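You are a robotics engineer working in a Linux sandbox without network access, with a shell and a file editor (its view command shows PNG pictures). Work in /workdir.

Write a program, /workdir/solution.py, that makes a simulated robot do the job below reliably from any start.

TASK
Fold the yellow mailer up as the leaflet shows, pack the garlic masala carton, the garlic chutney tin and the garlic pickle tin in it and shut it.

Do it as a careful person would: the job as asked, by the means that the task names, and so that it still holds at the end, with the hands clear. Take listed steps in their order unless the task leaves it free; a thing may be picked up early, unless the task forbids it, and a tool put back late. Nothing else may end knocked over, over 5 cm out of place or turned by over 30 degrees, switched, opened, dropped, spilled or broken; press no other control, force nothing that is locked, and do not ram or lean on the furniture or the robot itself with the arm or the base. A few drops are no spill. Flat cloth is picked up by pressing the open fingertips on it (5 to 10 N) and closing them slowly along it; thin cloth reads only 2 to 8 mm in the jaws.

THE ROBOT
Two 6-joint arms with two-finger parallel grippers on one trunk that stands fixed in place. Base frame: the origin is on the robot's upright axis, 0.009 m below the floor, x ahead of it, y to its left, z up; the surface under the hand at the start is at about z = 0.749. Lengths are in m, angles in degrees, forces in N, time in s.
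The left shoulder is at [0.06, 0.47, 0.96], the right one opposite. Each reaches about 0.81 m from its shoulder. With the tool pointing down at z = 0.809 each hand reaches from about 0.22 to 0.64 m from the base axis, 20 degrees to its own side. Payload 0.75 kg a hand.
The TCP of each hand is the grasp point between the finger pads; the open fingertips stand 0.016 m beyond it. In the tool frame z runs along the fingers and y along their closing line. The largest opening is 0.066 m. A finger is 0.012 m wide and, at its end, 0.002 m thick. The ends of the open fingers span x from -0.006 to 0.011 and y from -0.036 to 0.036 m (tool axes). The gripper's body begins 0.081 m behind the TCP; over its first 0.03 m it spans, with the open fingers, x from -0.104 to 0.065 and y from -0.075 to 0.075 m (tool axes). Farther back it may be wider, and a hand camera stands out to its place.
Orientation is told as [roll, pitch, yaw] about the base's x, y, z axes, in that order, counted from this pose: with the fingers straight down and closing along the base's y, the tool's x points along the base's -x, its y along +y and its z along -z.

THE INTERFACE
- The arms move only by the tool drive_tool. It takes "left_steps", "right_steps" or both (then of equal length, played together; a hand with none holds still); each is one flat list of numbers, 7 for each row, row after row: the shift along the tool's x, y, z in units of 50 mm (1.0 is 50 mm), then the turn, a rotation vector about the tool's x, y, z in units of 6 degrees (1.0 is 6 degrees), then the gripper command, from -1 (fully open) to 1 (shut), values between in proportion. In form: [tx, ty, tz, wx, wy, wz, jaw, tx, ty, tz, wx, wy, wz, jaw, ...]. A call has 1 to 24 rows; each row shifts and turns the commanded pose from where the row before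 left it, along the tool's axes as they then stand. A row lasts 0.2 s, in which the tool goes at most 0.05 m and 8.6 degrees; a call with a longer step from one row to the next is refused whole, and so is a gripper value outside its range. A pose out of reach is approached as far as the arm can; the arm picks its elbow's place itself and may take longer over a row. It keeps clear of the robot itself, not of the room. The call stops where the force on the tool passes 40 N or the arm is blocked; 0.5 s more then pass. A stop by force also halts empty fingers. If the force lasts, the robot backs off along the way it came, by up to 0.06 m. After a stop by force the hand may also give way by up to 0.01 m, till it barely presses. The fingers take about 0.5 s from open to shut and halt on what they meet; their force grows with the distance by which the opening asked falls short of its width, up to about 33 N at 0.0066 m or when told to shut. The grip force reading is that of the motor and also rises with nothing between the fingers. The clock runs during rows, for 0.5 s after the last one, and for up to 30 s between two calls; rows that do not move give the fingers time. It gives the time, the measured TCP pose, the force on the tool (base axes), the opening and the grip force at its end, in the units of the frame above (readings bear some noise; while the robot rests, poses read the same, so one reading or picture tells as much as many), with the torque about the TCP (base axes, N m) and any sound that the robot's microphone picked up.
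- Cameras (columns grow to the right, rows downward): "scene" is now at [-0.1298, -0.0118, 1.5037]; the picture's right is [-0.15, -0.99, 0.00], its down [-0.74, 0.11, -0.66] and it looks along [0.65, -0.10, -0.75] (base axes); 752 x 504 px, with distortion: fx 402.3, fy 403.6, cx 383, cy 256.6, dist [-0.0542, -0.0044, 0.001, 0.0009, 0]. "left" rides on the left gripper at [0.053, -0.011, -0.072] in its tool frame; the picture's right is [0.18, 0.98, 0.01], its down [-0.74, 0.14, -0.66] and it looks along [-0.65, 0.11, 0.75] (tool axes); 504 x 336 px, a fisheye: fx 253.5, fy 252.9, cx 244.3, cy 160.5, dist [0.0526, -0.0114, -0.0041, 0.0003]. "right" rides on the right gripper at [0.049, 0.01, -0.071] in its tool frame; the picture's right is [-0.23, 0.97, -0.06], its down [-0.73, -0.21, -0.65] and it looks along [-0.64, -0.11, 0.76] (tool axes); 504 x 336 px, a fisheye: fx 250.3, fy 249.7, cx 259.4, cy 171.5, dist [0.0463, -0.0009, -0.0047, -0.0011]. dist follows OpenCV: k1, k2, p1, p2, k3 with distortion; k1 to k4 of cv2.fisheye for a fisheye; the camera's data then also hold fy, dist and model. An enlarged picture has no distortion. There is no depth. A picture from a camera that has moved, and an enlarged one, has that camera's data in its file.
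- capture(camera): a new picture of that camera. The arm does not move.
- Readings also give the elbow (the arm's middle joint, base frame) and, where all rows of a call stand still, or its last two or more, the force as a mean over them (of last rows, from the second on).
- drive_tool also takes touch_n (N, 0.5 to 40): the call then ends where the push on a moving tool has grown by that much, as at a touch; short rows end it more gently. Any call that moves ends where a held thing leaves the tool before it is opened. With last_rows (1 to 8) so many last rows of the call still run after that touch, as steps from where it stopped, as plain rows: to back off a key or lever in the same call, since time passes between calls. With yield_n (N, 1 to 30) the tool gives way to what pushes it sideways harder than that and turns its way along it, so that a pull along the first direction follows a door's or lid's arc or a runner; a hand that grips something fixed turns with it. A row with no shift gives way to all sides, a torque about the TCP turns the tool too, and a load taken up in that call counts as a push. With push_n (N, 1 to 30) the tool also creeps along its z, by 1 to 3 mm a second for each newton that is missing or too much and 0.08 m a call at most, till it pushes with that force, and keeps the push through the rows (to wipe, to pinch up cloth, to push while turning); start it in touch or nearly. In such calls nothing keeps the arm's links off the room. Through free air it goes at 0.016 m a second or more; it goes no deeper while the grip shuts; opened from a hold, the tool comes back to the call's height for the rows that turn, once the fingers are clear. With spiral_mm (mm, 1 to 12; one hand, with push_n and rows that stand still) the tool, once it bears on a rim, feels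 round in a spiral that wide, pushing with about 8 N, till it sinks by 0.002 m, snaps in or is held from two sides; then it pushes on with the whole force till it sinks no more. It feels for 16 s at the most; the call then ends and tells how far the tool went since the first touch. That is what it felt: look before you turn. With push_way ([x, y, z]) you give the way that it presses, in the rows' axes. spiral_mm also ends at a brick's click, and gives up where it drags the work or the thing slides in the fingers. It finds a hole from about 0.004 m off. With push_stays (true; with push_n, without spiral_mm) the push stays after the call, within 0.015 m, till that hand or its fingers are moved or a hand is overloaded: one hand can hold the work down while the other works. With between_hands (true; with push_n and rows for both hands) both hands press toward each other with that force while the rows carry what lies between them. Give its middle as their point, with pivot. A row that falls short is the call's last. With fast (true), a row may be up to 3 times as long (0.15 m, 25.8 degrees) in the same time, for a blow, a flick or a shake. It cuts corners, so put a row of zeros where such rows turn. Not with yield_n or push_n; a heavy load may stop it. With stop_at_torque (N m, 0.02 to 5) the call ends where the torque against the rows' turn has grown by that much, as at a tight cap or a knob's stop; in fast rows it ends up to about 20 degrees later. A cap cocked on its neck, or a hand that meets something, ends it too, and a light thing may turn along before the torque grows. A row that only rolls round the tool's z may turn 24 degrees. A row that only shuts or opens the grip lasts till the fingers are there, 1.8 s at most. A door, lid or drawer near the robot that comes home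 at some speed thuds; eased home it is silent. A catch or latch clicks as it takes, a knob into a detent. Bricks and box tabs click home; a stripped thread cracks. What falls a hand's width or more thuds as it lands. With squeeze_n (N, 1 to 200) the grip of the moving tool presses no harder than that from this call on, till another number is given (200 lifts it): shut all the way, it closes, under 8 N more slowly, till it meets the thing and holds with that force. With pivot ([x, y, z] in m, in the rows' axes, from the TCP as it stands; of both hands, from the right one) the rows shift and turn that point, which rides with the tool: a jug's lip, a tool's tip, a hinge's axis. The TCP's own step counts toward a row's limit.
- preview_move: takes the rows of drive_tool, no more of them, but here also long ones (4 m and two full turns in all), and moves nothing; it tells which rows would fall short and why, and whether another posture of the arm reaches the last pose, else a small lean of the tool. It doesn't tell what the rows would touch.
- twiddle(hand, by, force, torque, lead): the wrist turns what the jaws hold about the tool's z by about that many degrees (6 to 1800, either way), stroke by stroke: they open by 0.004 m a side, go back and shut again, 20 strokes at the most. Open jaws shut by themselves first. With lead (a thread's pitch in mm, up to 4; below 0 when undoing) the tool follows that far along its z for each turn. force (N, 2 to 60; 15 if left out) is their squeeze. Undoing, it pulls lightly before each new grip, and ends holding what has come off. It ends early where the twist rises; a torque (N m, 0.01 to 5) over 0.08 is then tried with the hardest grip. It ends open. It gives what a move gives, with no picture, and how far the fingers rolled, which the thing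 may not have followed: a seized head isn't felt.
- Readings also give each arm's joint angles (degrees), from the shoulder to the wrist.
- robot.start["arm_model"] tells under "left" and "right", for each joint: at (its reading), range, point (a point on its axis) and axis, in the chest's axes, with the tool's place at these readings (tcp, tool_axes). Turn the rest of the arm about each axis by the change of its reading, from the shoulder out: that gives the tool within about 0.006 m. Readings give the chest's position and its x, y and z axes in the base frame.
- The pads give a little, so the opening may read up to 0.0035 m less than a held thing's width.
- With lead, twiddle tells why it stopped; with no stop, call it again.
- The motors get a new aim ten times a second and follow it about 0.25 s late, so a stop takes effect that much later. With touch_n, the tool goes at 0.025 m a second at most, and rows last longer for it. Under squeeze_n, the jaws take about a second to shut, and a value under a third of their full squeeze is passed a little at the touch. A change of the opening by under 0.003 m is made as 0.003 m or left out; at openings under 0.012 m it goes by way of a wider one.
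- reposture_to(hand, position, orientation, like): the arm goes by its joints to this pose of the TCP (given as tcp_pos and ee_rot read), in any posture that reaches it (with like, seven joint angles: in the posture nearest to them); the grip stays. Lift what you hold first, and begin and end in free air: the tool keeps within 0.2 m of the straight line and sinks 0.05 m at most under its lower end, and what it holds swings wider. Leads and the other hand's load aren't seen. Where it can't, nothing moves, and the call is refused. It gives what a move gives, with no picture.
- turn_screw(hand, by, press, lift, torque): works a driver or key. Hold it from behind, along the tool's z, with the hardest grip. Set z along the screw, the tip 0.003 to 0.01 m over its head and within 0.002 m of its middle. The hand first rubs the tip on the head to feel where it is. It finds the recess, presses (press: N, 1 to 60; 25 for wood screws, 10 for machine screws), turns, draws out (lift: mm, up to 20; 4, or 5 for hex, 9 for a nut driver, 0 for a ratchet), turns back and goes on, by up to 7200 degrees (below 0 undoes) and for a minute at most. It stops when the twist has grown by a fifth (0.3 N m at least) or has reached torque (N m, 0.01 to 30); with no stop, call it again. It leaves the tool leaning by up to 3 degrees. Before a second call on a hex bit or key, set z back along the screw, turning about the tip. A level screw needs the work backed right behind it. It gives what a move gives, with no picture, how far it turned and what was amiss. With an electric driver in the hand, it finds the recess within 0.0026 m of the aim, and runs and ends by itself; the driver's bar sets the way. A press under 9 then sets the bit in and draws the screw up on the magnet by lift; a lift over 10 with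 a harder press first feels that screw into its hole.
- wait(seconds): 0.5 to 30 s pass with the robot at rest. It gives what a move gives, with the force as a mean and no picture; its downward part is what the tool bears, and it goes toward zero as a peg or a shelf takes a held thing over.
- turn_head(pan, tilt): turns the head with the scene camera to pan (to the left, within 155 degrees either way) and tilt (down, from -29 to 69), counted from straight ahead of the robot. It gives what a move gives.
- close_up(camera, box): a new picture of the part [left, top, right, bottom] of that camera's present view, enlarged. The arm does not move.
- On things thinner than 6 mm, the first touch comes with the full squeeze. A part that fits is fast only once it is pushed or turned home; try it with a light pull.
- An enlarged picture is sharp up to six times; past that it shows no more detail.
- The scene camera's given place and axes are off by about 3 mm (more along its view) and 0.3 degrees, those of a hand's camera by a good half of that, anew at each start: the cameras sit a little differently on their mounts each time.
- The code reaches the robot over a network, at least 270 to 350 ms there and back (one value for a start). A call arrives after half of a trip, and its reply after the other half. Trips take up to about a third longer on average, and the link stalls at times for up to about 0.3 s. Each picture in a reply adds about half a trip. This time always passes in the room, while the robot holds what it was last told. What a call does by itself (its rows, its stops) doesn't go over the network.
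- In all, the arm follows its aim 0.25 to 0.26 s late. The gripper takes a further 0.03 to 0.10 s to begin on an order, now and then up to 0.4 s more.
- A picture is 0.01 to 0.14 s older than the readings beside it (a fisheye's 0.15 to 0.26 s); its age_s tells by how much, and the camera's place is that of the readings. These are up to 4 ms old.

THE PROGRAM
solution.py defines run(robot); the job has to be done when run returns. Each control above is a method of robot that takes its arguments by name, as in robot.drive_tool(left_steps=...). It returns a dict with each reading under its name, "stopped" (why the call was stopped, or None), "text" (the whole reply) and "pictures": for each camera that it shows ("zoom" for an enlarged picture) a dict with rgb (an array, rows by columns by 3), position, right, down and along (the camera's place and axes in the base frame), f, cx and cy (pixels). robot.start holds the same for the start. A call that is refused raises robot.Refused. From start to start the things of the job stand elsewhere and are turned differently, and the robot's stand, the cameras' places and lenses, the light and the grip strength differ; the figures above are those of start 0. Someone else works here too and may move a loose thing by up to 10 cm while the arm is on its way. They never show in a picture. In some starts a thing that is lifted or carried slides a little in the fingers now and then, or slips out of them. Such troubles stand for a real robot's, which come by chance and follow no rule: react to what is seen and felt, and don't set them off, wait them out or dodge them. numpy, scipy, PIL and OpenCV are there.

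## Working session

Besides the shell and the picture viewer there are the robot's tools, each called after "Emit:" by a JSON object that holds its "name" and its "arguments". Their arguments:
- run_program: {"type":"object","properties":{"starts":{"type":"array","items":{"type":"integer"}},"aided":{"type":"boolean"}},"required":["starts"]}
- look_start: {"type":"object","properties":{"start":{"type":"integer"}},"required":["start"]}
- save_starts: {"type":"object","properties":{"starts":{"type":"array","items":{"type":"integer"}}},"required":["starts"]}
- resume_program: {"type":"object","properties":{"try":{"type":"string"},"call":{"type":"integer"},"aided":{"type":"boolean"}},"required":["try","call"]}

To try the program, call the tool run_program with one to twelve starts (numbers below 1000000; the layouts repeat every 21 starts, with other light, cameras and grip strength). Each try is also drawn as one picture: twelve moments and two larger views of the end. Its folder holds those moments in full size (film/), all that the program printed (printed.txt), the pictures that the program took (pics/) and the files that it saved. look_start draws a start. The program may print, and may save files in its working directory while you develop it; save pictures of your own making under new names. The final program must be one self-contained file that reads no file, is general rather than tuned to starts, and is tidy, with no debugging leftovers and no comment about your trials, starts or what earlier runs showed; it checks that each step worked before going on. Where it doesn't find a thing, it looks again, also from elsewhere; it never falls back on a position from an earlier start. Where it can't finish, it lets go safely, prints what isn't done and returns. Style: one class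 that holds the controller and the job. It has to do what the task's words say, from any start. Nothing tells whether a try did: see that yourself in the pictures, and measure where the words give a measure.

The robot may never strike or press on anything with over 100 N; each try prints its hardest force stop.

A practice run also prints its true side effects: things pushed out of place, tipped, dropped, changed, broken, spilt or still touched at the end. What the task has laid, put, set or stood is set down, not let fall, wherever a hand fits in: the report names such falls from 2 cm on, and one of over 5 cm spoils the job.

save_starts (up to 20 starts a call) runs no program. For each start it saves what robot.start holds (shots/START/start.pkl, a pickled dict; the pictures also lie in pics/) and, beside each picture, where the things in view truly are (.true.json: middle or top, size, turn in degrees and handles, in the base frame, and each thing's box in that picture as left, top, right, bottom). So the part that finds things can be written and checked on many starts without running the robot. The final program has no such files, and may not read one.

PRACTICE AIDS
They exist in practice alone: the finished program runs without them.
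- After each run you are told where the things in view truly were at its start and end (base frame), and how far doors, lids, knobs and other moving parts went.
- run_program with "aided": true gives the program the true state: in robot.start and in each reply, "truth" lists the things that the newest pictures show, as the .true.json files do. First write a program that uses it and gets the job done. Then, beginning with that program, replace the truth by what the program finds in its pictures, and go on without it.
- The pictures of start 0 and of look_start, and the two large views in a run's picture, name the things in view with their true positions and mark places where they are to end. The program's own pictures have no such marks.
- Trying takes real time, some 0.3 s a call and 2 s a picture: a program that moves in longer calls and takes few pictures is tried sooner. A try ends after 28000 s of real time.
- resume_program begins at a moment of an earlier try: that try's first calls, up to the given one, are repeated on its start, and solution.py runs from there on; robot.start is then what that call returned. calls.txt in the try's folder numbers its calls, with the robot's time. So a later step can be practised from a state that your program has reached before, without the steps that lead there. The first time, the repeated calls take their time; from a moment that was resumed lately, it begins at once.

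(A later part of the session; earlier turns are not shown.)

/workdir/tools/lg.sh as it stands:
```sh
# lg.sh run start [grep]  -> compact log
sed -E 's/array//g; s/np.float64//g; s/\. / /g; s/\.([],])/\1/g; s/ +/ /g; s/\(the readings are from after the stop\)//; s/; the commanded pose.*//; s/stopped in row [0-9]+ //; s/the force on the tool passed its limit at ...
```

Emit:
{"name": "run_program", "arguments": {"starts": [44,25,26,32,33,34,35,36], "aided": true}}

```text
start 44: the program ran to its end; ended at 1377 s after 593 calls; force stops 0; side effects: none; picture: runs/061_start44/film.png
truly, at the start (base frame, m): yellow mailer middle [0.255, 0.016, 0.733], turned -85.0 degrees; garlic masala carton middle [0.487, -0.255, 0.741], turned 176.0 degrees; yellow mailer inside top [0.259, 0.017, 0.734], turned -85.0 degrees; garlic chutney tin middle [0.466, -0.175, 0.741], turned 60.0 degrees; garlic pickle tin middle [0.539, 0.352, 0.744], turned 174.0 degrees; yellow mailer left back ear middle [0.336, 0.146, 0.733], turned to 0.0 degrees (shut 90.0, open 0.0); yellow mailer left lid wing middle [0.43, 0.142, 0.733], turned to 0.0 degrees (shut 90.0, open 0.0); yellow mailer left wall top middle [0.241, 0.181, 0.733], turned to 0.0 degrees (shut 90.0, open 0.0); yellow mailer left outer wall middle [0.244, 0.146, 0.733], turned to 0.0 degrees (shut 90.0, open 0.0); yellow mailer left inner wall middle [0.238, 0.215, 0.733], turned to 0.0 degrees (shut 90.0, open 0.0); yellow mailer right back ear middle [0.356, -0.098, 0.733], turned to 0.0 degrees (shut 90.0, open 0.0); yellow mailer back wall middle [0.348, 0.024, 0.733], turned to -0.0 degrees (shut 90.0, open 0.0); yellow mailer right outer wall middle [0.266, -0.113, 0.733], turned to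 0.0 degrees (shut 90.0, open 0.0); yellow mailer lid middle [0.439, 0.032, 0.733], turned to -0.0 degrees (shut 90.0, open 0.0); yellow mailer right wall top middle [0.269, -0.148, 0.733], turned to 0.0 degrees (shut 90.0, open 0.0); yellow mailer right inner wall middle [0.272, -0.182, 0.733], turned to 0.0 degrees (shut 90.0, open 0.0)
truly, at the end (base frame, m): yellow mailer middle [0.345, -0.011, 0.733], turned -76.0 degrees; garlic pickle tin middle [0.386, -0.033, 0.747], turned 129.0 degrees; yellow mailer right wall top middle [0.368, -0.104, 0.796], turned to 86.9 degrees (shut 90.0, open 0.0); yellow mailer right front ear middle [0.335, -0.112, 0.764], turned to 89.5 degrees (shut 90.0, open 0.0); yellow mailer right outer wall middle [0.369, -0.107, 0.765], turned to 89.6 degrees (shut 90.0, open 0.0); yellow mailer right lid wing middle [0.366, -0.096, 0.77], turned to 89.1 degrees (shut 90.0, open 0.0); yellow mailer right inner wall middle [0.367, -0.1, 0.765], turned to 92.4 degrees (shut 90.0, open 0.0); yellow mailer front wall middle [0.285, -0.026, 0.764], turned to 89.3 degrees (shut 90.0, open 0.0); yellow mailer tuck flap middle [0.29, -0.025, 0.763], turned to 91.7 degrees (shut 90.0, open 0.0); yellow mailer lid middle [0.346, -0.011, 0.794], turned to 91.0 degrees (shut 90.0, open 0.0)
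truly, parts that move: yellow mailer left back ear turns from 90 (shut) to 0 (open) degrees: 0 at the start, -23.4 to 134 on the way, 89.5 at the end; yellow mailer left lid wing turns from 90 (shut) to 0 (open) degrees: 0 at the start, 0 to 145.7 on the way, 89.1 at the end; yellow mailer left wall top turns from 90 (shut) to 0 (open) degrees: 0 at the start, 0 to 88.5 on the way, 87.3 at the end; yellow mailer left outer wall turns from 90 (shut) to 0 (open) degrees: 0 at the start, 0 to 90.4 on the way, 89.6 at the end; yellow mailer left inner wall turns from 90 (shut) to 0 (open) degrees: 0 at the start, -0.1 to 110.1 on the way, 92 at the end; yellow mailer right back ear turns from 90 (shut) to 0 (open) degrees: 0 at the start, -17.6 to 135.1 on the way, 89.5 at the end; yellow mailer back wall turns from 90 (shut) to 0 (open) degrees: -0 at the start, -0 to 143.8 on the way, 91.2 at the end; yellow mailer right outer wall turns from 90 (shut) to 0 (open) degrees: 0 at the start, -2.2 to 90.4 on the way, 89.6 at the end

start 25: the program ran to its end; ended at 1442 s after 622 calls; force stops 0; side effects: none; picture: runs/061_start25/film.png
truly, at the start (base frame, m): yellow mailer middle [0.305, 0.143, 0.736], turned -79.0 degrees; garlic masala carton middle [0.401, -0.194, 0.744], turned -89.0 degrees; yellow mailer inside top [0.308, 0.144, 0.737], turned -79.0 degrees; garlic chutney tin middle [0.572, -0.171, 0.745], turned 99.0 degrees; garlic pickle tin middle [0.368, 0.451, 0.747], turned -88.0 degrees; yellow mailer right wall top middle [0.337, -0.019, 0.736], turned to 0.0 degrees (shut 90.0, open 0.0); yellow mailer right inner wall middle [0.344, -0.053, 0.736], turned to 0.0 degrees (shut 90.0, open 0.0); yellow mailer right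 front ear middle [0.239, 0.005, 0.736], turned to -0.0 degrees (shut 90.0, open 0.0); yellow mailer right outer wall middle [0.33, 0.015, 0.736], turned to 0.0 degrees (shut 90.0, open 0.0); yellow mailer right back ear middle [0.418, 0.041, 0.736], turned to 0.0 degrees (shut 90.0, open 0.0); yellow mailer front wall middle [0.214, 0.125, 0.736], turned to 0.0 degrees (shut 90.0, open 0.0); yellow mailer back wall middle [0.396, 0.161, 0.736], turned to -0.0 degrees (shut 90.0, open 0.0); yellow mailer right lid wing middle [0.508, 0.071, 0.736], turned to 0.0 degrees (shut 90.0, open 0.0); yellow mailer left back ear middle [0.37, 0.281, 0.736], turned to 0.0 degrees (shut 90.0, open 0.0); yellow mailer left outer wall middle [0.279, 0.27, 0.736], turned to 0.0 degrees (shut 90.0, open 0.0); yellow mailer left wall top middle [0.272, 0.304, 0.736], turned to 0.0 degrees (shut 90.0, open 0.0)
truly, at the end (base frame, m): yellow mailer middle [0.359, -0.006, 0.736], turned -76.0 degrees; garlic pickle tin middle [0.396, -0.028, 0.75], turned -124.0 degrees; yellow mailer right wall top middle [0.382, -0.098, 0.799], turned to 87.5 degrees (shut 90.0, open 0.0); yellow mailer right front ear middle [0.348, -0.106, 0.766], turned to 89.5 degrees (shut 90.0, open 0.0); yellow mailer right outer wall middle [0.382, -0.101, 0.768], turned to 89.6 degrees (shut 90.0, open 0.0); yellow mailer right lid wing middle [0.38, -0.09, 0.773], turned to 89.1 degrees (shut 90.0, open 0.0); yellow mailer right inner wall middle [0.381, -0.094, 0.768], turned to 91.9 degrees (shut 90.0, open 0.0); yellow mailer front wall middle [0.299, -0.021, 0.767], turned to 89.2 degrees (shut 90.0, open 0.0); yellow mailer tuck flap middle [0.302, -0.02, 0.767], turned to 90.9 degrees (shut 90.0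, open 0.0); yellow mailer lid middle [0.359, -0.006, 0.797], turned to 90.8 degrees (shut 90.0, open 0.0)
truly, parts that move: yellow mailer right wall top turns from 90 (shut) to 0 (open) degrees: 0 at the start, -0.1 to 90.1 on the way, 87.5 at the end; yellow mailer right inner wall turns from 90 (shut) to 0 (open) degrees: 0 at the start, -0.3 to 108.3 on the way, 91.9 at the end; yellow mailer right front ear turns from 90 (shut) to 0 (open) degrees: -0 at the start, -22.4 to 135.5 on the way, 89.5 at the end; yellow mailer right outer wall turns from 90 (shut) to 0 (open) degrees: 0 at the start, -0.7 to 90.4 on the way, 89.6 at the end; yellow mailer right back ear turns from 90 (shut) to 0 (open) degrees: 0 at the start, -2.1 to 135.1 on the way, 89.5 at the end; yellow mailer front wall turns from 90 (shut) to 0 (open) degrees: 0 at the start, 0 to 143.7 on the way, 89.2 at the end; yellow mailer back wall turns from 90 (shut) to 0 (open) degrees: -0 at the start, -0.1 to 142.4 on the way, 91.2 at the end; yellow mailer right lid wing turns from 90 (shut) to 0 (open) degrees: 0 at the start, -2.4 to 147 on the way, 89.1 at the end

start 26: the program ran to its end; ended at 1376 s after 585 calls; force stops 0; side effects: none; picture: runs/061_start26/film.png
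truly, at the start (base frame, m): yellow mailer middle [0.316, -0.104, 0.733], turned -108.0 degrees; garlic masala carton middle [0.422, -0.447, 0.741], turned -122.0 degrees; yellow mailer inside top [0.32, -0.105, 0.734], turned -108.0 degrees; garlic chutney tin middle [0.625, 0.207, 0.742], turned -135.0 degrees; garlic pickle tin middle [0.241, -0.396, 0.743], turned 140.0 degrees; yellow mailer left front ear middle [0.267, 0.041, 0.733], turned to -0.0 degrees (shut 90.0, open 0.0); yellow mailer front wall middle [0.228, -0.075, 0.733], turned to 0.0 degrees (shut 90.0, open 0.0); yellow mailer left outer wall middle [0.356, 0.02, 0.733], turned to 0.0 degrees (shut 90.0, open 0.0); yellow mailer left wall top middle [0.367, 0.053, 0.733], turned to 0.0 degrees (shut 90.0, open 0.0); yellow mailer left inner wall middle [0.378, 0.086, 0.733], turned to 0.0 degrees (shut 90.0, open 0.0); yellow mailer left back ear middle [0.441, -0.015, 0.733], turned to 0.0 degrees (shut 90.0, open 0.0); yellow mailer back wall middle [0.405, -0.132, 0.733], turned to -0.0 degrees (shut 90.0, open 0.0); yellow mailer right front ear middle [0.192, -0.192, 0.733], turned to -0.0 degrees (shut 90.0, open 0.0); yellow mailer right outer wall middle [0.276, -0.227, 0.733], turned to 0.0 degrees (shut 90.0, open 0.0); yellow mailer right back ear middle [0.366, -0.248, 0.733], turned to 0.0 degrees (shut 90.0, open 0.0); yellow mailer right wall top middle [0.266, -0.26, 0.733], turned to 0.0 degrees (shut 90.0, open 0.0)
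truly, at the end (base frame, m): yellow mailer middle [0.354, -0.01, 0.733], turned -76.0 degrees; garlic masala carton middle [0.35, 0.021, 0.744], turned 14.0 degrees; garlic chutney tin middle [0.344, -0.042, 0.745], turned 158.0 degrees; yellow mailer right wall top middle [0.377, -0.103, 0.796], turned to 88.3 degrees (shut 90.0, open 0.0); yellow mailer right front ear middle [0.343, -0.111, 0.763], turned to 89.5 degrees (shut 90.0, open 0.0); yellow mailer right outer wall middle [0.377, -0.106, 0.765], turned to 89.6 degrees (shut 90.0, open 0.0); yellow mailer right lid wing middle [0.375, -0.095, 0.77], turned to 89.1 degrees (shut 90.0, open 0.0); yellow mailer right inner wall middle [0.376, -0.099, 0.765], turned to 91.0 degrees (shut 90.0, open 0.0); yellow mailer front wall middle [0.294, -0.025, 0.764], turned to 89.3 degrees (shut 90.0, open 0.0); yellow mailer tuck flap middle [0.299, -0.023, 0.764], turned to 92.5 degrees (shut 90.0, open 0.0); yellow mailer lid middle [0.355, -0.01, 0.794], turned to 90.8 degrees (shut 90.0, open 0.0)
truly, parts that move: yellow mailer left front ear turns from 90 (shut) to 0 (open) degrees: -0 at the start, -20.1 to 135.7 on the way, 89.5 at the end; yellow mailer front wall turns from 90 (shut) to 0 (open) degrees: 0 at the start, 0 to 143.2 on the way, 89.3 at the end; yellow mailer left outer wall turns from 90 (shut) to 0 (open) degrees: 0 at the start, -0.3 to 90.4 on the way, 89.6 at the end; yellow mailer left wall top turns from 90 (shut) to 0 (open) degrees: 0 at the start, 0 to 99.4 on the way, 91 at the end; yellow mailer left inner wall turns from 90 (shut) to 0 (open) degrees: 0 at the start, -1 to 106.1 on the way, 88.3 at the end; yellow mailer left back ear turns from 90 (shut) to 0 (open) degrees: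 0 at the start, -8.5 to 134.2 on the way, 89.5 at the end; yellow mailer back wall turns from 90 (shut) to 0 (open) degrees: -0 at the start, -0 to 143.8 on the way, 91.2 at the end; yellow mailer right front ear turns from 90 (shut) to 0 (open) degrees: -0 at the start, -14.5 to 135.7 on the way, 89.5 at the end

start 32: the program ran to its end; ended at 1447 s after 640 calls; force stops 0; side effects: none; picture: runs/061_start32/film.png
truly, at the start (base frame, m): yellow mailer middle [0.335, 0.018, 0.733], turned -54.0 degrees; garlic masala carton middle [0.313, 0.273, 0.742], turned -149.0 degrees; yellow mailer inside top [0.338, 0.021, 0.735], turned -54.0 degrees; garlic chutney tin middle [0.483, -0.38, 0.742], turned -126.0 degrees; garlic pickle tin middle [0.673, -0.208, 0.743], turned -45.0 degrees; yellow mailer right front ear middle [0.334, -0.135, 0.733], turned to -0.0 degrees (shut 90.0, open 0.0); yellow mailer right inner wall middle [0.453, -0.142, 0.733], turned to 0.0 degrees (shut 90.0, open 0.0); yellow mailer right wall top middle [0.433, -0.114, 0.733], turned to 0.0 degrees (shut 90.0, open 0.0); yellow mailer right outer wall middle [0.412, -0.086, 0.733], turned to 0.0 degrees (shut 90.0, open 0.0); yellow mailer left outer wall middle [0.258, 0.123, 0.733], turned to 0.0 degrees (shut 90.0, open 0.0); yellow mailer left wall top middle [0.237, 0.151, 0.733], turned to 0.0 degrees (shut 90.0, open 0.0); yellow mailer left front ear middle [0.189, 0.062, 0.733], turned to -0.0 degrees (shut 90.0, open 0.0); yellow mailer left back ear middle [0.336, 0.171, 0.733], turned to 0.0 degrees (shut 90.0, open 0.0); yellow mailer left inner wall middle [0.217, 0.179, 0.733], turned to 0.0 degrees (shut 90.0, open 0.0); yellow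 mailer front wall middle [0.26, -0.037, 0.733], turned to 0.0 degrees (shut 90.0, open 0.0); yellow mailer back wall middle [0.41, 0.074, 0.733], turned to -0.0 degrees (shut 90.0, open 0.0)
truly, at the end (base frame, m): yellow mailer middle [0.347, -0.005, 0.733], turned -75.0 degrees; garlic masala carton middle [0.345, 0.035, 0.745], turned 15.0 degrees; yellow mailer right wall top middle [0.372, -0.097, 0.796], turned to 90.2 degrees (shut 90.0, open 0.0); yellow mailer right front ear middle [0.339, -0.106, 0.764], turned to 89.5 degrees (shut 90.0, open 0.0); yellow mailer right outer wall middle [0.373, -0.1, 0.765], turned to 89.6 degrees (shut 90.0, open 0.0); yellow mailer right lid wing middle [0.37, -0.09, 0.77], turned to 89.1 degrees (shut 90.0, open 0.0); yellow mailer right inner wall middle [0.371, -0.093, 0.765], turned to 89.1 degrees (shut 90.0, open 0.0); yellow mailer front wall middle [0.287, -0.021, 0.764], turned to 89.3 degrees (shut 90.0, open 0.0); yellow mailer tuck flap middle [0.293, -0.02, 0.764], turned to 93.4 degrees (shut 90.0, open 0.0); yellow mailer lid middle [0.347, -0.005, 0.794], turned to 90.9 degrees (shut 90.0, open 0.0)
truly, parts that move: yellow mailer right front ear turns from 90 (shut) to 0 (open) degrees: -0 at the start, -15.8 to 135 on the way, 89.5 at the end; yellow mailer right inner wall turns from 90 (shut) to 0 (open) degrees: 0 at the start, -0.1 to 99.7 on the way, 89.1 at the end; yellow mailer right wall top turns from 90 (shut) to 0 (open) degrees: 0 at the start, 0 to 98.8 on the way, 90.2 at the end; yellow mailer right outer wall turns from 90 (shut) to 0 (open) degrees: 0 at the start, -1.5 to 90.4 on the way, 89.6 at the end; yellow mailer left outer wall turns from 90 (shut) to 0 (open) degrees: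 0 at the start, -1.9 to 90.4 on the way, 89.6 at the end; yellow mailer left wall top turns from 90 (shut) to 0 (open) degrees: 0 at the start, 0 to 89.3 on the way, 85.1 at the end; yellow mailer left front ear turns from 90 (shut) to 0 (open) degrees: -0 at the start, -11.2 to 135.3 on the way, 89.5 at the end; yellow mailer left back ear turns from 90 (shut) to 0 (open) degrees: 0 at the start, -22.4 to 134.2 on the way, 89.5 at the end

start 33: the program ran to its end; ended at 1823 s after 795 calls; force stops 24, the hardest at 72 N; side effects: none; picture: runs/061_start33/film.png
truly, at the start (base frame, m): yellow mailer middle [0.27, -0.109, 0.742], turned -80.0 degrees; garlic masala carton middle [0.569, -0.23, 0.751], turned 175.0 degrees; yellow mailer inside top [0.274, -0.108, 0.744], turned -80.0 degrees; garlic chutney tin middle [0.322, 0.317, 0.751], turned -57.0 degrees; garlic pickle tin middle [0.439, -0.326, 0.752], turned -16.0 degrees; yellow mailer left back ear middle [0.339, 0.028, 0.742], turned to 0.0 degrees (shut 90.0, open 0.0); yellow mailer left lid wing middle [0.433, 0.034, 0.742], turned to 0.0 degrees (shut 90.0, open 0.0); yellow mailer left wall top middle [0.241, 0.054, 0.742], turned to 0.0 degrees (shut 90.0, open 0.0); yellow mailer left outer wall middle [0.247, 0.019, 0.742], turned to 0.0 degrees (shut 90.0, open 0.0); yellow mailer left inner wall middle [0.234, 0.087, 0.742], turned to 0.0 degrees (shut 90.0, open 0.0); yellow mailer back wall middle [0.362, -0.092, 0.742], turned to -0.0 degrees (shut 90.0, open 0.0); yellow mailer lid middle [0.452, -0.075, 0.742], turned to -0.0 degrees (shut 90.0, open 0.0); yellow mailer right inner wall middle [0.306, -0.304, 0.742], turned to 0.0 degrees (shut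 90.0, open 0.0); yellow mailer left front ear middle [0.158, -0.005, 0.742], turned to -0.0 degrees (shut 90.0, open 0.0); yellow mailer right wall top middle [0.3, -0.271, 0.742], turned to 0.0 degrees (shut 90.0, open 0.0); yellow mailer right back ear middle [0.383, -0.212, 0.742], turned to 0.0 degrees (shut 90.0, open 0.0)
truly, at the end (base frame, m): yellow mailer middle [0.353, -0.004, 0.742], turned -73.0 degrees; garlic masala carton middle [0.348, 0.026, 0.754], turned 17.0 degrees; yellow mailer inside top [0.357, -0.003, 0.744], turned -73.0 degrees; garlic chutney tin middle [0.336, -0.045, 0.754], turned -139.0 degrees; garlic pickle tin middle [0.395, -0.027, 0.755], turned 42.0 degrees; yellow mailer right lid wing middle [0.445, -0.091, 0.866], turned to -0.4 degrees (shut 90.0, open 0.0)
truly, parts that move: yellow mailer left back ear turns from 90 (shut) to 0 (open) degrees: 0 at the start, -4.6 to 138.4 on the way, 80.2 at the end; yellow mailer left lid wing turns from 90 (shut) to 0 (open) degrees: 0 at the start, -0.7 to 146.2 on the way, 87.2 at the end; yellow mailer left wall top turns from 90 (shut) to 0 (open) degrees: 0 at the start, -0.5 to 77.3 on the way, 43.7 at the end; yellow mailer left outer wall turns from 90 (shut) to 0 (open) degrees: 0 at the start, -1.9 to 90.5 on the way, 14 at the end; yellow mailer left inner wall turns from 90 (shut) to 0 (open) degrees: 0 at the start, -0.3 to 123.1 on the way, 56.8 at the end; yellow mailer back wall turns from 90 (shut) to 0 (open) degrees: -0 at the start, -0 to 143.2 on the way, 90 at the end; yellow mailer lid turns from 90 (shut) to 0 (open) degrees: -0 at the start, -8.7 to 0.1 on the way, -0.5 at the end; yellow mailer right inner wall turns from 90 (shut) to 0 (open) degrees: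 0 at the start, -0.1 to 100.9 on the way, 91.3 at the end
Trouble with 9: the left inner wall's tabs do not click home.
Trouble with 14: the tray's wall cannot be grasped.
Trouble with 14: the tray's wall cannot be grasped.
Not done: 14, 15, 16.

start 34: the program ran to its end; ended at 1484 s after 634 calls; force stops 0; side effects: none; picture: runs/061_start34/film.png
truly, at the start (base frame, m): yellow mailer middle [0.239, 0.029, 0.738], turned -68.0 degrees; garlic masala carton middle [0.43, 0.324, 0.746], turned 62.0 degrees; yellow mailer inside top [0.243, 0.031, 0.739], turned -68.0 degrees; garlic chutney tin middle [0.678, -0.166, 0.747], turned 42.0 degrees; garlic pickle tin middle [0.586, -0.187, 0.748], turned 95.0 degrees; yellow mailer right inner wall middle [0.315, -0.155, 0.738], turned to 0.0 degrees (shut 90.0, open 0.0); yellow mailer right wall top middle [0.302, -0.123, 0.738], turned to 0.0 degrees (shut 90.0, open 0.0); yellow mailer right outer wall middle [0.289, -0.091, 0.738], turned to 0.0 degrees (shut 90.0, open 0.0); yellow mailer right back ear middle [0.371, -0.049, 0.738], turned to 0.0 degrees (shut 90.0, open 0.0); yellow mailer right front ear middle [0.201, -0.119, 0.738], turned to -0.0 degrees (shut 90.0, open 0.0); yellow mailer left back ear middle [0.277, 0.178, 0.738], turned to 0.0 degrees (shut 90.0, open 0.0); yellow mailer left lid wing middle [0.369, 0.202, 0.738], turned to 0.0 degrees (shut 90.0, open 0.0); yellow mailer back wall middle [0.325, 0.065, 0.738], turned to -0.0 degrees (shut 90.0, open 0.0); yellow mailer lid middle [0.41, 0.1, 0.738], turned to -0.0 degrees (shut 90.0, open 0.0); yellow mailer left outer wall middle [0.19, 0.15, 0.738], turned to 0.0 degrees (shut 90.0, open 0.0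); yellow mailer right lid wing middle [0.453, -0.002, 0.738], turned to 0.0 degrees (shut 90.0, open 0.0)
truly, at the end (base frame, m): yellow mailer middle [0.352, -0.002, 0.738], turned -76.0 degrees; garlic masala carton middle [0.349, 0.033, 0.749], turned 14.0 degrees; garlic chutney tin middle [0.339, -0.039, 0.75], turned 121.0 degrees; garlic pickle tin middle [0.396, -0.029, 0.751], turned 149.0 degrees; yellow mailer right wall top middle [0.375, -0.095, 0.801], turned to 89.7 degrees (shut 90.0, open 0.0); yellow mailer right front ear middle [0.341, -0.103, 0.769], turned to 89.5 degrees (shut 90.0, open 0.0); yellow mailer right outer wall middle [0.376, -0.098, 0.77], turned to 89.6 degrees (shut 90.0, open 0.0); yellow mailer right lid wing middle [0.373, -0.087, 0.775], turned to 89.1 degrees (shut 90.0, open 0.0); yellow mailer right inner wall middle [0.374, -0.091, 0.77], turned to 89.6 degrees (shut 90.0, open 0.0); yellow mailer front wall middle [0.292, -0.017, 0.769], turned to 89.3 degrees (shut 90.0, open 0.0); yellow mailer lid middle [0.352, -0.002, 0.799], turned to 91.0 degrees (shut 90.0, open 0.0); yellow mailer tuck flap middle [0.296, -0.016, 0.768], turned to 91.0 degrees (shut 90.0, open 0.0)
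truly, parts that move: yellow mailer right inner wall turns from 90 (shut) to 0 (open) degrees: 0 at the start, -0.3 to 100.1 on the way, 89.6 at the end; yellow mailer right wall top turns from 90 (shut) to 0 (open) degrees: 0 at the start, 0 to 99.4 on the way, 89.7 at the end; yellow mailer right outer wall turns from 90 (shut) to 0 (open) degrees: 0 at the start, -0.3 to 90.4 on the way, 89.6 at the end; yellow mailer right back ear turns from 90 (shut) to 0 (open) degrees: 0 at the start, -2.7 to 133.8 on the way, 89.5 at the end; yellow mailer right front ear turns from 90 (shut) to 0 (open) degrees: -0 at the start, -21.6 to 134.8 on the way, 89.5 at the end; yellow mailer left back ear turns from 90 (shut) to 0 (open) degrees: 0 at the start, -21 to 133.1 on the way, 89.5 at the end; yellow mailer left lid wing turns from 90 (shut) to 0 (open) degrees: 0 at the start, 0 to 144.3 on the way, 89.1 at the end; yellow mailer back wall turns from 90 (shut) to 0 (open) degrees: -0 at the start, -0 to 141.6 on the way, 91.2 at the end

start 35: the program ran to its end; ended at 1553 s after 663 calls; force stops 1, the hardest at 40 N; side effects: none; picture: runs/061_start35/film.png
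truly, at the start (base frame, m): yellow mailer middle [0.278, 0.023, 0.732], turned -59.0 degrees; garlic masala carton middle [0.43, 0.392, 0.741], turned 89.0 degrees; yellow mailer inside top [0.281, 0.025, 0.733], turned -59.0 degrees; garlic chutney tin middle [0.212, -0.271, 0.74], turned 117.0 degrees; garlic pickle tin middle [0.38, -0.308, 0.743], turned -135.0 degrees; yellow mailer right inner wall middle [0.379, -0.148, 0.732], turned to 0.0 degrees (shut 90.0, open 0.0); yellow mailer right wall top middle [0.361, -0.119, 0.732], turned to 0.0 degrees (shut 90.0, open 0.0); yellow mailer right outer wall middle [0.344, -0.089, 0.732], turned to 0.0 degrees (shut 90.0, open 0.0); yellow mailer right front ear middle [0.261, -0.129, 0.732], turned to -0.0 degrees (shut 90.0, open 0.0); yellow mailer right back ear middle [0.419, -0.036, 0.732], turned to 0.0 degrees (shut 90.0, open 0.0); yellow mailer left outer wall middle [0.211, 0.135, 0.732], turned to 0.0 degrees (shut 90.0, open 0.0); yellow mailer back wall middle [0.358, 0.07, 0.732], turned to -0.0 degrees (shut 90.0, open 0.0); yellow mailer left back ear middle [0.294, 0.175, 0.732], turned to 0.0 degrees (shut 90.0, open 0.0); yellow mailer right lid wing middle [0.493, 0.022, 0.732], turned to 0.0 degrees (shut 90.0, open 0.0); yellow mailer front wall middle [0.198, -0.024, 0.732], turned to 0.0 degrees (shut 90.0, open 0.0); yellow mailer left wall top middle [0.194, 0.165, 0.732], turned to 0.0 degrees (shut 90.0, open 0.0)
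truly, at the end (base frame, m): yellow mailer middle [0.339, -0.002, 0.732], turned -76.0 degrees; garlic masala carton middle [0.332, 0.035, 0.744], turned 13.0 degrees; garlic pickle tin middle [0.382, -0.029, 0.746], turned -83.0 degrees; yellow mailer right wall top middle [0.362, -0.094, 0.795], turned to 87.7 degrees (shut 90.0, open 0.0); yellow mailer right front ear middle [0.329, -0.103, 0.763], turned to 89.5 degrees (shut 90.0, open 0.0); yellow mailer right outer wall middle [0.363, -0.097, 0.764], turned to 89.6 degrees (shut 90.0, open 0.0); yellow mailer right lid wing middle [0.361, -0.087, 0.769], turned to 89.1 degrees (shut 90.0, open 0.0); yellow mailer right inner wall middle [0.361, -0.09, 0.764], turned to 91.7 degrees (shut 90.0, open 0.0); yellow mailer front wall middle [0.279, -0.017, 0.763], turned to 89.3 degrees (shut 90.0, open 0.0); yellow mailer lid middle [0.339, -0.002, 0.793], turned to 90.9 degrees (shut 90.0, open 0.0); yellow mailer tuck flap middle [0.283, -0.016, 0.763], turned to 92.4 degrees (shut 90.0, open 0.0)
truly, parts that move: yellow mailer right inner wall turns from 90 (shut) to 0 (open) degrees: 0 at the start, -0.3 to 108.9 on the way, 91.7 at the end; yellow mailer right wall top turns from 90 (shut) to 0 (open) degrees: 0 at the start, 0 to 90.3 on the way, 87.7 at the end; yellow mailer right outer wall turns from 90 (shut) to 0 (open) degrees: 0 at the start, -1.4 to 90.4 on the way, 89.6 at the end; yellow mailer right front ear turns from 90 (shut) to 0 (open) degrees: -0 at the start, -22.8 to 135.7 on the way, 89.5 at the end; yellow mailer right back ear turns from 90 (shut) to 0 (open) degrees: 0 at the start, -8.9 to 134.8 on the way, 89.5 at the end; yellow mailer left outer wall turns from 90 (shut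) to 0 (open) degrees: 0 at the start, -1.6 to 90.4 on the way, 89.6 at the end; yellow mailer back wall turns from 90 (shut) to 0 (open) degrees: -0 at the start, -0 to 144.4 on the way, 91.2 at the end; yellow mailer left back ear turns from 90 (shut) to 0 (open) degrees: 0 at the start, -23.1 to 134.1 on the way, 89.6 at the end

start 36: the program ran to its end; ended at 1332 s after 579 calls; force stops 0; side effects: none; picture: runs/061_start36/film.png
truly, at the start (base frame, m): yellow mailer middle [0.335, 0.034, 0.745], turned -103.0 degrees; garlic masala carton middle [0.442, -0.309, 0.754], turned 47.0 degrees; yellow mailer inside top [0.339, 0.033, 0.747], turned -103.0 degrees; garlic chutney tin middle [0.551, 0.315, 0.754], turned 96.0 degrees; garlic pickle tin middle [0.417, -0.227, 0.756], turned 29.0 degrees; yellow mailer right inner wall middle [0.292, -0.16, 0.745], turned to 0.0 degrees (shut 90.0, open 0.0); yellow mailer right back ear middle [0.398, -0.105, 0.745], turned to 0.0 degrees (shut 90.0, open 0.0); yellow mailer right wall top middle [0.299, -0.127, 0.745], turned to 0.0 degrees (shut 90.0, open 0.0); yellow mailer right lid wing middle [0.492, -0.114, 0.745], turned to 0.0 degrees (shut 90.0, open 0.0); yellow mailer right outer wall middle [0.307, -0.093, 0.745], turned to 0.0 degrees (shut 90.0, open 0.0); yellow mailer left front ear middle [0.272, 0.174, 0.745], turned to -0.0 degrees (shut 90.0, open 0.0); yellow mailer front wall middle [0.245, 0.054, 0.745], turned to 0.0 degrees (shut 90.0, open 0.0); yellow mailer left outer wall middle [0.363, 0.161, 0.745], turned to 0.0 degrees (shut 90.0, open 0.0); yellow mailer left wall top middle [0.371, 0.195, 0.745], turned to 0.0 degrees (shut 90.0, open 0.0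); yellow mailer left inner wall middle [0.379, 0.229, 0.745], turned to 0.0 degrees (shut 90.0, open 0.0); yellow mailer right front ear middle [0.219, -0.065, 0.745], turned to -0.0 degrees (shut 90.0, open 0.0)
truly, at the end (base frame, m): yellow mailer middle [0.349, -0.004, 0.745], turned -75.0 degrees; garlic masala carton middle [0.346, 0.028, 0.757], turned -165.0 degrees; garlic chutney tin middle [0.336, -0.039, 0.757], turned 10.0 degrees; yellow mailer right wall top middle [0.373, -0.096, 0.809], turned to 86.1 degrees (shut 90.0, open 0.0); yellow mailer right front ear middle [0.34, -0.105, 0.776], turned to 89.5 degrees (shut 90.0, open 0.0); yellow mailer right outer wall middle [0.374, -0.099, 0.777], turned to 89.6 degrees (shut 90.0, open 0.0); yellow mailer right inner wall middle [0.372, -0.093, 0.778], turned to 93.2 degrees (shut 90.0, open 0.0); yellow mailer right lid wing middle [0.372, -0.089, 0.783], turned to 89.1 degrees (shut 90.0, open 0.0); yellow mailer front wall middle [0.289, -0.02, 0.777], turned to 89.3 degrees (shut 90.0, open 0.0); yellow mailer tuck flap middle [0.294, -0.019, 0.776], turned to 91.7 degrees (shut 90.0, open 0.0); yellow mailer lid middle [0.35, -0.004, 0.806], turned to 90.9 degrees (shut 90.0, open 0.0)
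truly, parts that move: yellow mailer right inner wall turns from 90 (shut) to 0 (open) degrees: 0 at the start, -0.1 to 108.4 on the way, 93.2 at the end; yellow mailer right back ear turns from 90 (shut) to 0 (open) degrees: 0 at the start, -23.5 to 135 on the way, 89.5 at the end; yellow mailer right wall top turns from 90 (shut) to 0 (open) degrees: 0 at the start, 0 to 88.7 on the way, 86.1 at the end; yellow mailer right lid wing turns from 90 (shut) to 0 (open) degrees: 0 at the start, 0 to 147 on the way, 89.1 at the end; yellow mailer right outer wall turns from 90 (shut) to 0 (open) degrees: 0 at the start, -0.9 to 90.4 on the way, 89.6 at the end; yellow mailer left front ear turns from 90 (shut) to 0 (open) degrees: -0 at the start, -22.5 to 135.6 on the way, 89.5 at the end; yellow mailer front wall turns from 90 (shut) to 0 (open) degrees: 0 at the start, -0.1 to 144.4 on the way, 89.3 at the end; yellow mailer left outer wall turns from 90 (shut) to 0 (open) degrees: 0 at the start, -1 to 90.4 on the way, 89.6 at the end
```

```bash
cd /workdir; W=230 bash tools/lg.sh 061 33 'STEP|look|!! |pinch|FAILED|ANCHOR|errors' | awk '$1<480' | tail -90
```

```text
1 1s ANCHOR survey:2.home:3 left [0 0 0 0 0 -0] [0.4 0.4 0 0.1 -0.1 -0 ]
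2 2s ANCHOR survey:2.home:3 right [0.4 0.3 0 0.1 -0.1 -0 ] [0.4 0.3 0 0.1 -0.1 -0 ]
6 7s look survey:3.find_blank:8 True met0.99 M[269.1 -105.9 745.3 10.9] err[-0.9 3.1 3.3 0.9] 
7 7s look survey:3.find_blank:9 True met0.99 M[269.1 -105.8 745.1 10.9] err[-0.9 3.2 3.1 0.9] 
10 15s look survey:7.calibrate:15 True met0.99 M[269.1 -105.8 745.1 10.9] err[-0.9 3.2 3.1 0.9] 
23 35s look survey:7.calibrate:15 True met0.99 M[269.1 -105.8 745.1 10.8] err[-0.9 3.2 3.1 0.8] 
35 55s errors left [-0.6 0.4 0.6 0.8 -1.5 2.6 -8.3 0.6 0.5 -0.2 -0.6 0 -1.1 1.4 -1.4 -0.1 -0.2 -0 ]
38 59s look survey:7.calibrate:15 True met0.99 M[269 -105.6 745.1 10.8] err[-1 3.4 3.1 0.8] 
51 78s look survey:7.calibrate:15 True met0.99 M[269 -105.7 745.1 10.8] err[-1 3.3 3.1 0.8] 
63 100s errors right [-0.2 -0 0.4 1.5 0.5 1.8 4.5 3.3 6 -0.1 0.1 -0 -1.6 -0.4 2.8 -0.1 -0.1 0 ]
63 100s STEP setting the goods aside
103 171s STEP raising the back wall
105 177s look raise_wall:11.hold:11 True met0.99 M[269 -105.7 745.1 10.8] err[-1 3.3 3.1 0.8] 
109 184s look raise_wall:11.hold:15 True met1.00 M[269.2 -105.4 745.1 10.8] err[-0.8 2.6 3.1 0.8] 
119 210s look raise_wall:13.lift_edge:32 True met0.99 M[269.1 -105.4 745.1 10.8] err[-0.9 2.6 3.1 0.8] Rbe27
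127 231s pinch right back_ear True 2.2
142 279s look raise_wall:31 True met0.94 M[403.4 74.2 745.1 -25 ] err[-3.6 3.2 3.1 0 ] b84 Lbe-3 Rbe4
142 279s STEP raising the front wall
146 291s look raise_wall:11.hold:11 True met0.94 M[403.3 74.1 745.1 -25 ] err[-3.7 3.1 3.1 0 ] b84 Lbe-4 Rbe4
150 297s look raise_wall:11.hold:15 True met0.94 M[403.2 74.2 745.1 -24.9] err[-3.8 3.2 3.1 0.1] b84 Lbe-5 Rbe4
159 317s look raise_wall:13.lift_edge:32 True met0.93 M[403.2 73.2 745.1 -25 ] err[-3.8 3.2 3.1 1 ] b84 Lbe-5 Rbe4 Lfe29(30)
165 332s pinch left front_ear True 1.9
179 379s look raise_wall:31 True met0.90 M[343.5 -0.9 745.1 2.4] err[-3.5 3.1 3.1 0.4] b80 f86 Lbe-5 Rbe3 Lfe5
179 379s STEP folding the left ears in
181 384s look fold_ears:2.hold:11 True met0.90 M[343.5 -0.9 745.1 2.3] err[-3.5 3.1 3.1 0.3] b80 f86 Lbe-5 Rbe2 Lfe5
185 391s look fold_ears:2.hold:15 True met0.90 M[343.8 0.2 745.1 2.4] err[-3.2 3.2 3.1 0.4] b80 f86 Lbe-5 Rbe2 Lfe5
192 410s pinch left back_ear True 1.9
202 445s look fold_ears:16 True met0.88 M[341.7 0.3 745.1 3.1] err[-3.3 2.3 3.1 1.1] b80 f86 Lbe80 Rbe2 Lfe5
210 467s pinch left front_ear True 1.9
219 499s look fold_ears:16 True met0.88 M[339.1 0.8 745.1 3.9] err[-3.9 2.8 3.1 0.9] b80 f87 Lbe80 Rbe2 Lfe82
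221 504s STEP folding the right ears in
224 513s look fold_ears:2.hold:11 True met0.91 M[337.9 -2.1 745.1 3.8] err[-3.1 2.9 3.1 0.8] b81 f86 Lbe80 Rbe2(4) Lfe82
228 520s look fold_ears:2.hold:15 True met0.90 M[337.6 -1.6 745.1 3.9] err[-3.4 2.4 3.1 0.9] b80 f87 Lbe80 Lfe82
235 539s pinch right back_ear True 1.9
245 573s look fold_ears:16 True met0.88 M[337.8 -1.3 745.1 4 ] err[-3.2 2.7 3.1 1 ] b81 f87 Lbe80 Rbe80 Lfe82
252 593s pinch right front_ear True 1.9
261 626s look fold_ears:16 True met0.87 M[334.2 -2.1 745.1 2.9] err[-3.8 2.9 3.1 0.9] b81 f87 Lbe80 Rbe80 Lfe82 Rfe82
263 631s STEP raising the right outer wall
265 633s look crease_side:6.hold:11 True met0.89 M[333 -0.2 745.1 2.9] err[-3 2.8 3.1 0.9] b81 f87 Lbe80 Rbe80 Lfe82 Rfe82
269 641s look crease_side:6.hold:15 True met0.86 M[333.2 -0.3 745.1 2.9] err[-3.8 2.7 3.1 0.9] b81 f87 Lbe80 Rbe80 Lfe82(78) Rfe82
279 662s look crease_side:9.lift_edge:32 True met0.89 M[333.2 -0.2 745.1 2.9] err[-3.8 2.8 3.1 0.9] b81 f87 Lbe80 Rbe80 Lfe82(78) Rfe83 Rt2(5) Ri32(29)
284 675s pinch right inner True 1.9
299 714s look crease_side:20 True met0.88 M[332.1 -0.7 745.1 2.1] err[-2.9 3.3 3.1 0.1] b79 f84 Lbe80 Rbe80 Lfe82(78) Rfe82 Ro33 Rt46(29!!) Ri4(22!!)
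301 720s STEP rolling the right inner wall in
303 725s look roll_side:7 True met0.90 M[331 1.3 745.1 2 ] err[-3 2.3 3.1 1 ] b79 f84 Lbe80 Rbe80 Lfe79 Rfe82 Ro33 Rt46(29!!) Ri5(22!!)
313 !! roll_side:15 (right hand): the held thing left the tool
318 !! roll_side:19.close_wall:18.rock:1 None click, click
331 792s look roll_side:26.hold:11 True met0.82 M[330.3 1 745.1 1.5] err[-3.7 3 3.1 0.5] b88 f91 Lbe80 Rbe89 Lfe82 Rfe90 Ro89 Rt93(80!!) Ri94(99)
335 800s look roll_side:26.hold:15 True met0.86 M[330.2 0.8 745.1 1.5] err[-3.8 2.8 3.1 0.5] b88 f91 Lbe80 Rbe89 Lfe82 Rfe90 Ro92(90) Rt94(89) Ri94(91)
339 811s look roll_side:29 True met0.82 M[330 -2.1 745.1 1 ] err[-3 2.9 3.1 1 ] b88 f91 Lbe80 Rbe89 Lfe82 Rfe89 Ro89 Rt93(89) Ri94(91)
339 811s STEP raising the left outer wall
341 817s look crease_side:6.hold:11 True met0.82 M[330 -2.2 745.1 1 ] err[-3 2.8 3.1 1 ] b88 f91 Lbe80 Rbe89 Lfe82 Rfe87(90) Ro89 Rt93(89) Ri94(91)
345 824s look crease_side:6.hold:15 True met0.86 M[326.6 -12.4 745.1 0.6] err[-3.4 2.6 3.1 0.6] b88 f91 Lbe80 Rbe89 Lfe82 Rfe87(90) Ro92(90) Rt93(89) Ri94(90)
356 851s look crease_side:9.lift_edge:32 True met0.84 M[326.5 -12.6 745.1 0.6] err[-3.5 2.4 3.1 0.6] b88 f91(90) Lbe80 Rbe89 Lfe82 Rfe87(90) Ro92(90) Rt93(89) Ri94(90)
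367 874s look crease_side:9.lift_edge:32 True met0.88 M[326.7 -13.1 745.1 0.7] err[-3.3 2.9 3.1 0.7] b89 f91 Lbe80 Rbe89 Lfe82 Rfe87(90) Ro92(90) Rt93(89) Li36 Ri94(90)
374 889s pinch left inner True 1.9
389 927s look crease_side:20 True met0.83 M[326.2 -13.1 745.1 0.8] err[-3.8 2.9 3.1 0.8] b88 f89 Lbe82 Rbe89 Lfe84(82) Rfe87(90) Lo33 Ro91(90) Lt46(28!!) Rt93(89) Li9(28!!) Ri94(91)
391 934s STEP rolling the left inner wall in
393 936s look roll_side:4.hold:11 True met0.80 M[325.4 -17.6 745.1 0.9] err[-2.6 3.4 3.1 0.9] b88 f89 Lbe82 Rbe89 Lfe83 Rfe87(90) Lo33 Ro89 Lt46(28!!) Rt93(89) Li10(28!!) Ri95(91)
397 942s look roll_side:4.hold:15 True met0.82 M[325.2 -17.6 745.1 1 ] err[-2.8 3.4 3.1 1 ] b88 f89 Lbe82 Rbe89 Lfe83 Rfe87(90) Lo33 Ro91 Lt45(28!!) Rt93(89) Li10(28!!) Ri95(91)
425 1013s look roll_side:30 True met0.68 M[321.8 -15.8 745.1 2.7] err[-2.2 2.2 2.1 -0.3] b89 f90 Lbe105 Rbe89 Lfe90 Rfe87(90) Lo93 Ro91(90) Lt90(41!!) Rt93(89) Li90 Ri95(90)
427 !! roll_side:32 (left hand):  45 N 
428 !! roll_side:19.close_wall:10 (left hand):  70 N 
429 !! roll_side:19.close_wall:12.rock:1 (left hand):  44 N 
430 !! roll_side:19.close_wall:18.rock:1 (left hand):  47 N 
431 !! roll_side:19.close_wall:19.rock:1 (left hand):  45 N 
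432 !! roll_side:19.close_wall:20.rock:1 (left hand):  40 N 
433 !! roll_side:19.close_wall:18.rock:1 (left hand):  46 N 
434 !! roll_side:19.close_wall:19.rock:1 (left hand):  46 N 
436 !! roll_side:19.close_wall:20.rock:1 (left hand):  40 N 
437 !! roll_side:19.close_wall:18.rock:1 (left hand):  46 N 
438 !! roll_side:19.close_wall:19.rock:1 (left hand):  46 N 
440 !! roll_side:19.close_wall:20.rock:1 (left hand):  40 N 
441 !! roll_side:19.close_wall:18.rock:1 (left hand):  45 N 
442 !! roll_side:19.close_wall:19.rock:1 (left hand):  43 N 
444 !! roll_side:19.close_wall:20.rock:1 (left hand):  40 N 
445 !! roll_side:19.close_wall:18.rock:1 (left hand):  46 N 
446 !! roll_side:19.close_wall:19.rock:1 (left hand):  42 N 
448 !! roll_side:19.close_wall:20.rock:1 (left hand):  40 N 
449 !! roll_side:19.close_wall:21.rock:1 (left hand):  41 N 
450 !! roll_side:22 (left hand):  40 N 
456 1125s look roll_side:30 False met0.62 M[318.6 13.4 745.1 -0.1] err[-3.4 3.4 3.1 0.9] b91 f93(91) Lbe99 Rbe90 Lfe91 Rfe94(90) Lo93 Ro89 Lt90(36!!) Rt93(89) Li90(70!!) Ri95(90)
458 !! roll_side:32 (left hand):  42 N 
459 !! roll_side:19.close_wall:10 (left hand):  72 N 
460 !! roll_side:19.close_wall:12.rock:1 (left hand): the held thing left the tool
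```

```bash
cd /workdir && for s in 44 25 26 32 34 35 36; do echo "== $s"; W=190 bash tools/lg.sh 061 $s '!! [a-z]|FAILED|REFUSED|ANCHOR|pinch .* False' | grep -v "None click"; done
```

```text
== 44
1 1s ANCHOR survey:2.home:3 left [0 -0 0 0 0 -0] [0 0.1 0 0 0 -0 ]
2 2s ANCHOR survey:2.home:3 right [0.4 -0.1 -0 0 -0.1 0 ] [0.4 -0.1 -0 0 -0.1 0 ]
159 !! raise_wall:17.pinch:13 (right hand): the held thing left the tool
312 !! roll_side:15 (left hand): the held thing left the tool
390 !! roll_side:15 (right hand): the held thing left the tool
391 !! roll_side:15 (right hand): the held thing left the tool
== 25
1 1s ANCHOR survey:2.home:3 left [0 -0 0 0 0 -0] [0 -0 0 0 0 -0]
2 2s ANCHOR survey:2.home:3 right [0.1 -0.1 -0 0 -0 -0 ] [0.1 -0.1 -0 0 -0 -0 ]
621 1440s ANCHOR let_go:10.home:3 right [1.1 0.4 1 0.3 0.7 -0.5] [2.2 1 3.8 0.3 0.3 -0.5]
== 26
1 1s ANCHOR survey:2.home:3 left [0 0 0 0 0 -0] [0 0.1 0 0 0 -0 ]
2 2s ANCHOR survey:2.home:3 right [0.2 0.1 0 0 -0 0.1] [0.2 0.1 0 0 -0 0.1]
584 1374s ANCHOR let_go:10.home:3 right [1.1 1.5 0.1 -0.2 1.2 -0 ] [1.6 -0 0.6 -0.2 1.2 -0 ]
== 32
1 1s ANCHOR survey:2.home:3 left [0 0 -0 0 0 -0] [0.1 -0.3 -0.1 -0.1 -0.1 0 ]
2 2s ANCHOR survey:2.home:3 right [-0.1 0.2 0 -0 0 0 ] [-0.1 0.2 0 -0 0 0 ]
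613 !! shut_lid:11.cup:1 (right hand): the held thing left the tool
639 1445s ANCHOR let_go:10.home:3 right [-2.6 1.4 -3.3 -0.3 0.2 0.1] [-1.2 -1.9 1.8 0 -0.9 0.1]
== 34
1 1s ANCHOR survey:2.home:3 left [-0 0 -0 0 0 -0] [-0 0 0.1 0 0 -0 ]
2 2s ANCHOR survey:2.home:3 right [0 -0 0 -0 0 0] [0 -0 0 -0 0 0]
176 !! raise_wall:17.pinch:13 (right hand): the held thing left the tool
633 1482s ANCHOR let_go:10.home:3 right [-0.1 -1.2 1.9 0.2 -0.5 0 ] [0.7 -1.1 3.3 0.3 -0.5 0.1]
== 35
1 1s ANCHOR survey:2.home:3 left [-0 0 0 -0 -0 -0] [0.2 -0.4 0 -0.1 0 0 ]
2 2s ANCHOR survey:2.home:3 right [-0.3 0.3 -0 0.1 0.1 -0 ] [-0.3 0.3 -0 0.1 0.1 -0 ]
110 !! raise_wall:13.lift_edge:24.stroke:1 (left hand):  40 N 
168 323s ANCHOR raise_wall:20.home:3 right [0.2 -1.9 -5.4 -0.3 0.3 -0.3] [0.1 -2.2 0.8 -0.1 -0.3 -0 ]
211 !! raise_wall:17.pinch:13 (right hand): the held thing left the tool
636 !! shut_lid:11.cup:1 (right hand): the held thing left the tool
662 1551s ANCHOR let_go:10.home:3 right [-0.2 1.7 1.3 0.1 -0.1 -0.2] [3 -3.2 1.8 0.1 -0.2 -0.7]
== 36
1 1s ANCHOR survey:2.home:3 left [0 0 -0 -0 -0 0] [0 0 -0 -0 -0 0]
2 2s ANCHOR survey:2.home:3 right [0 -0 0 -0 -0 0] [0 -0 0 -0 -0 0]
578 1330s ANCHOR let_go:10.home:3 right [-1.9 -0.5 -1.8 -0 -0.2 0.2] [-3.2 -2 0.2 -0 -0.1 0.2]
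```

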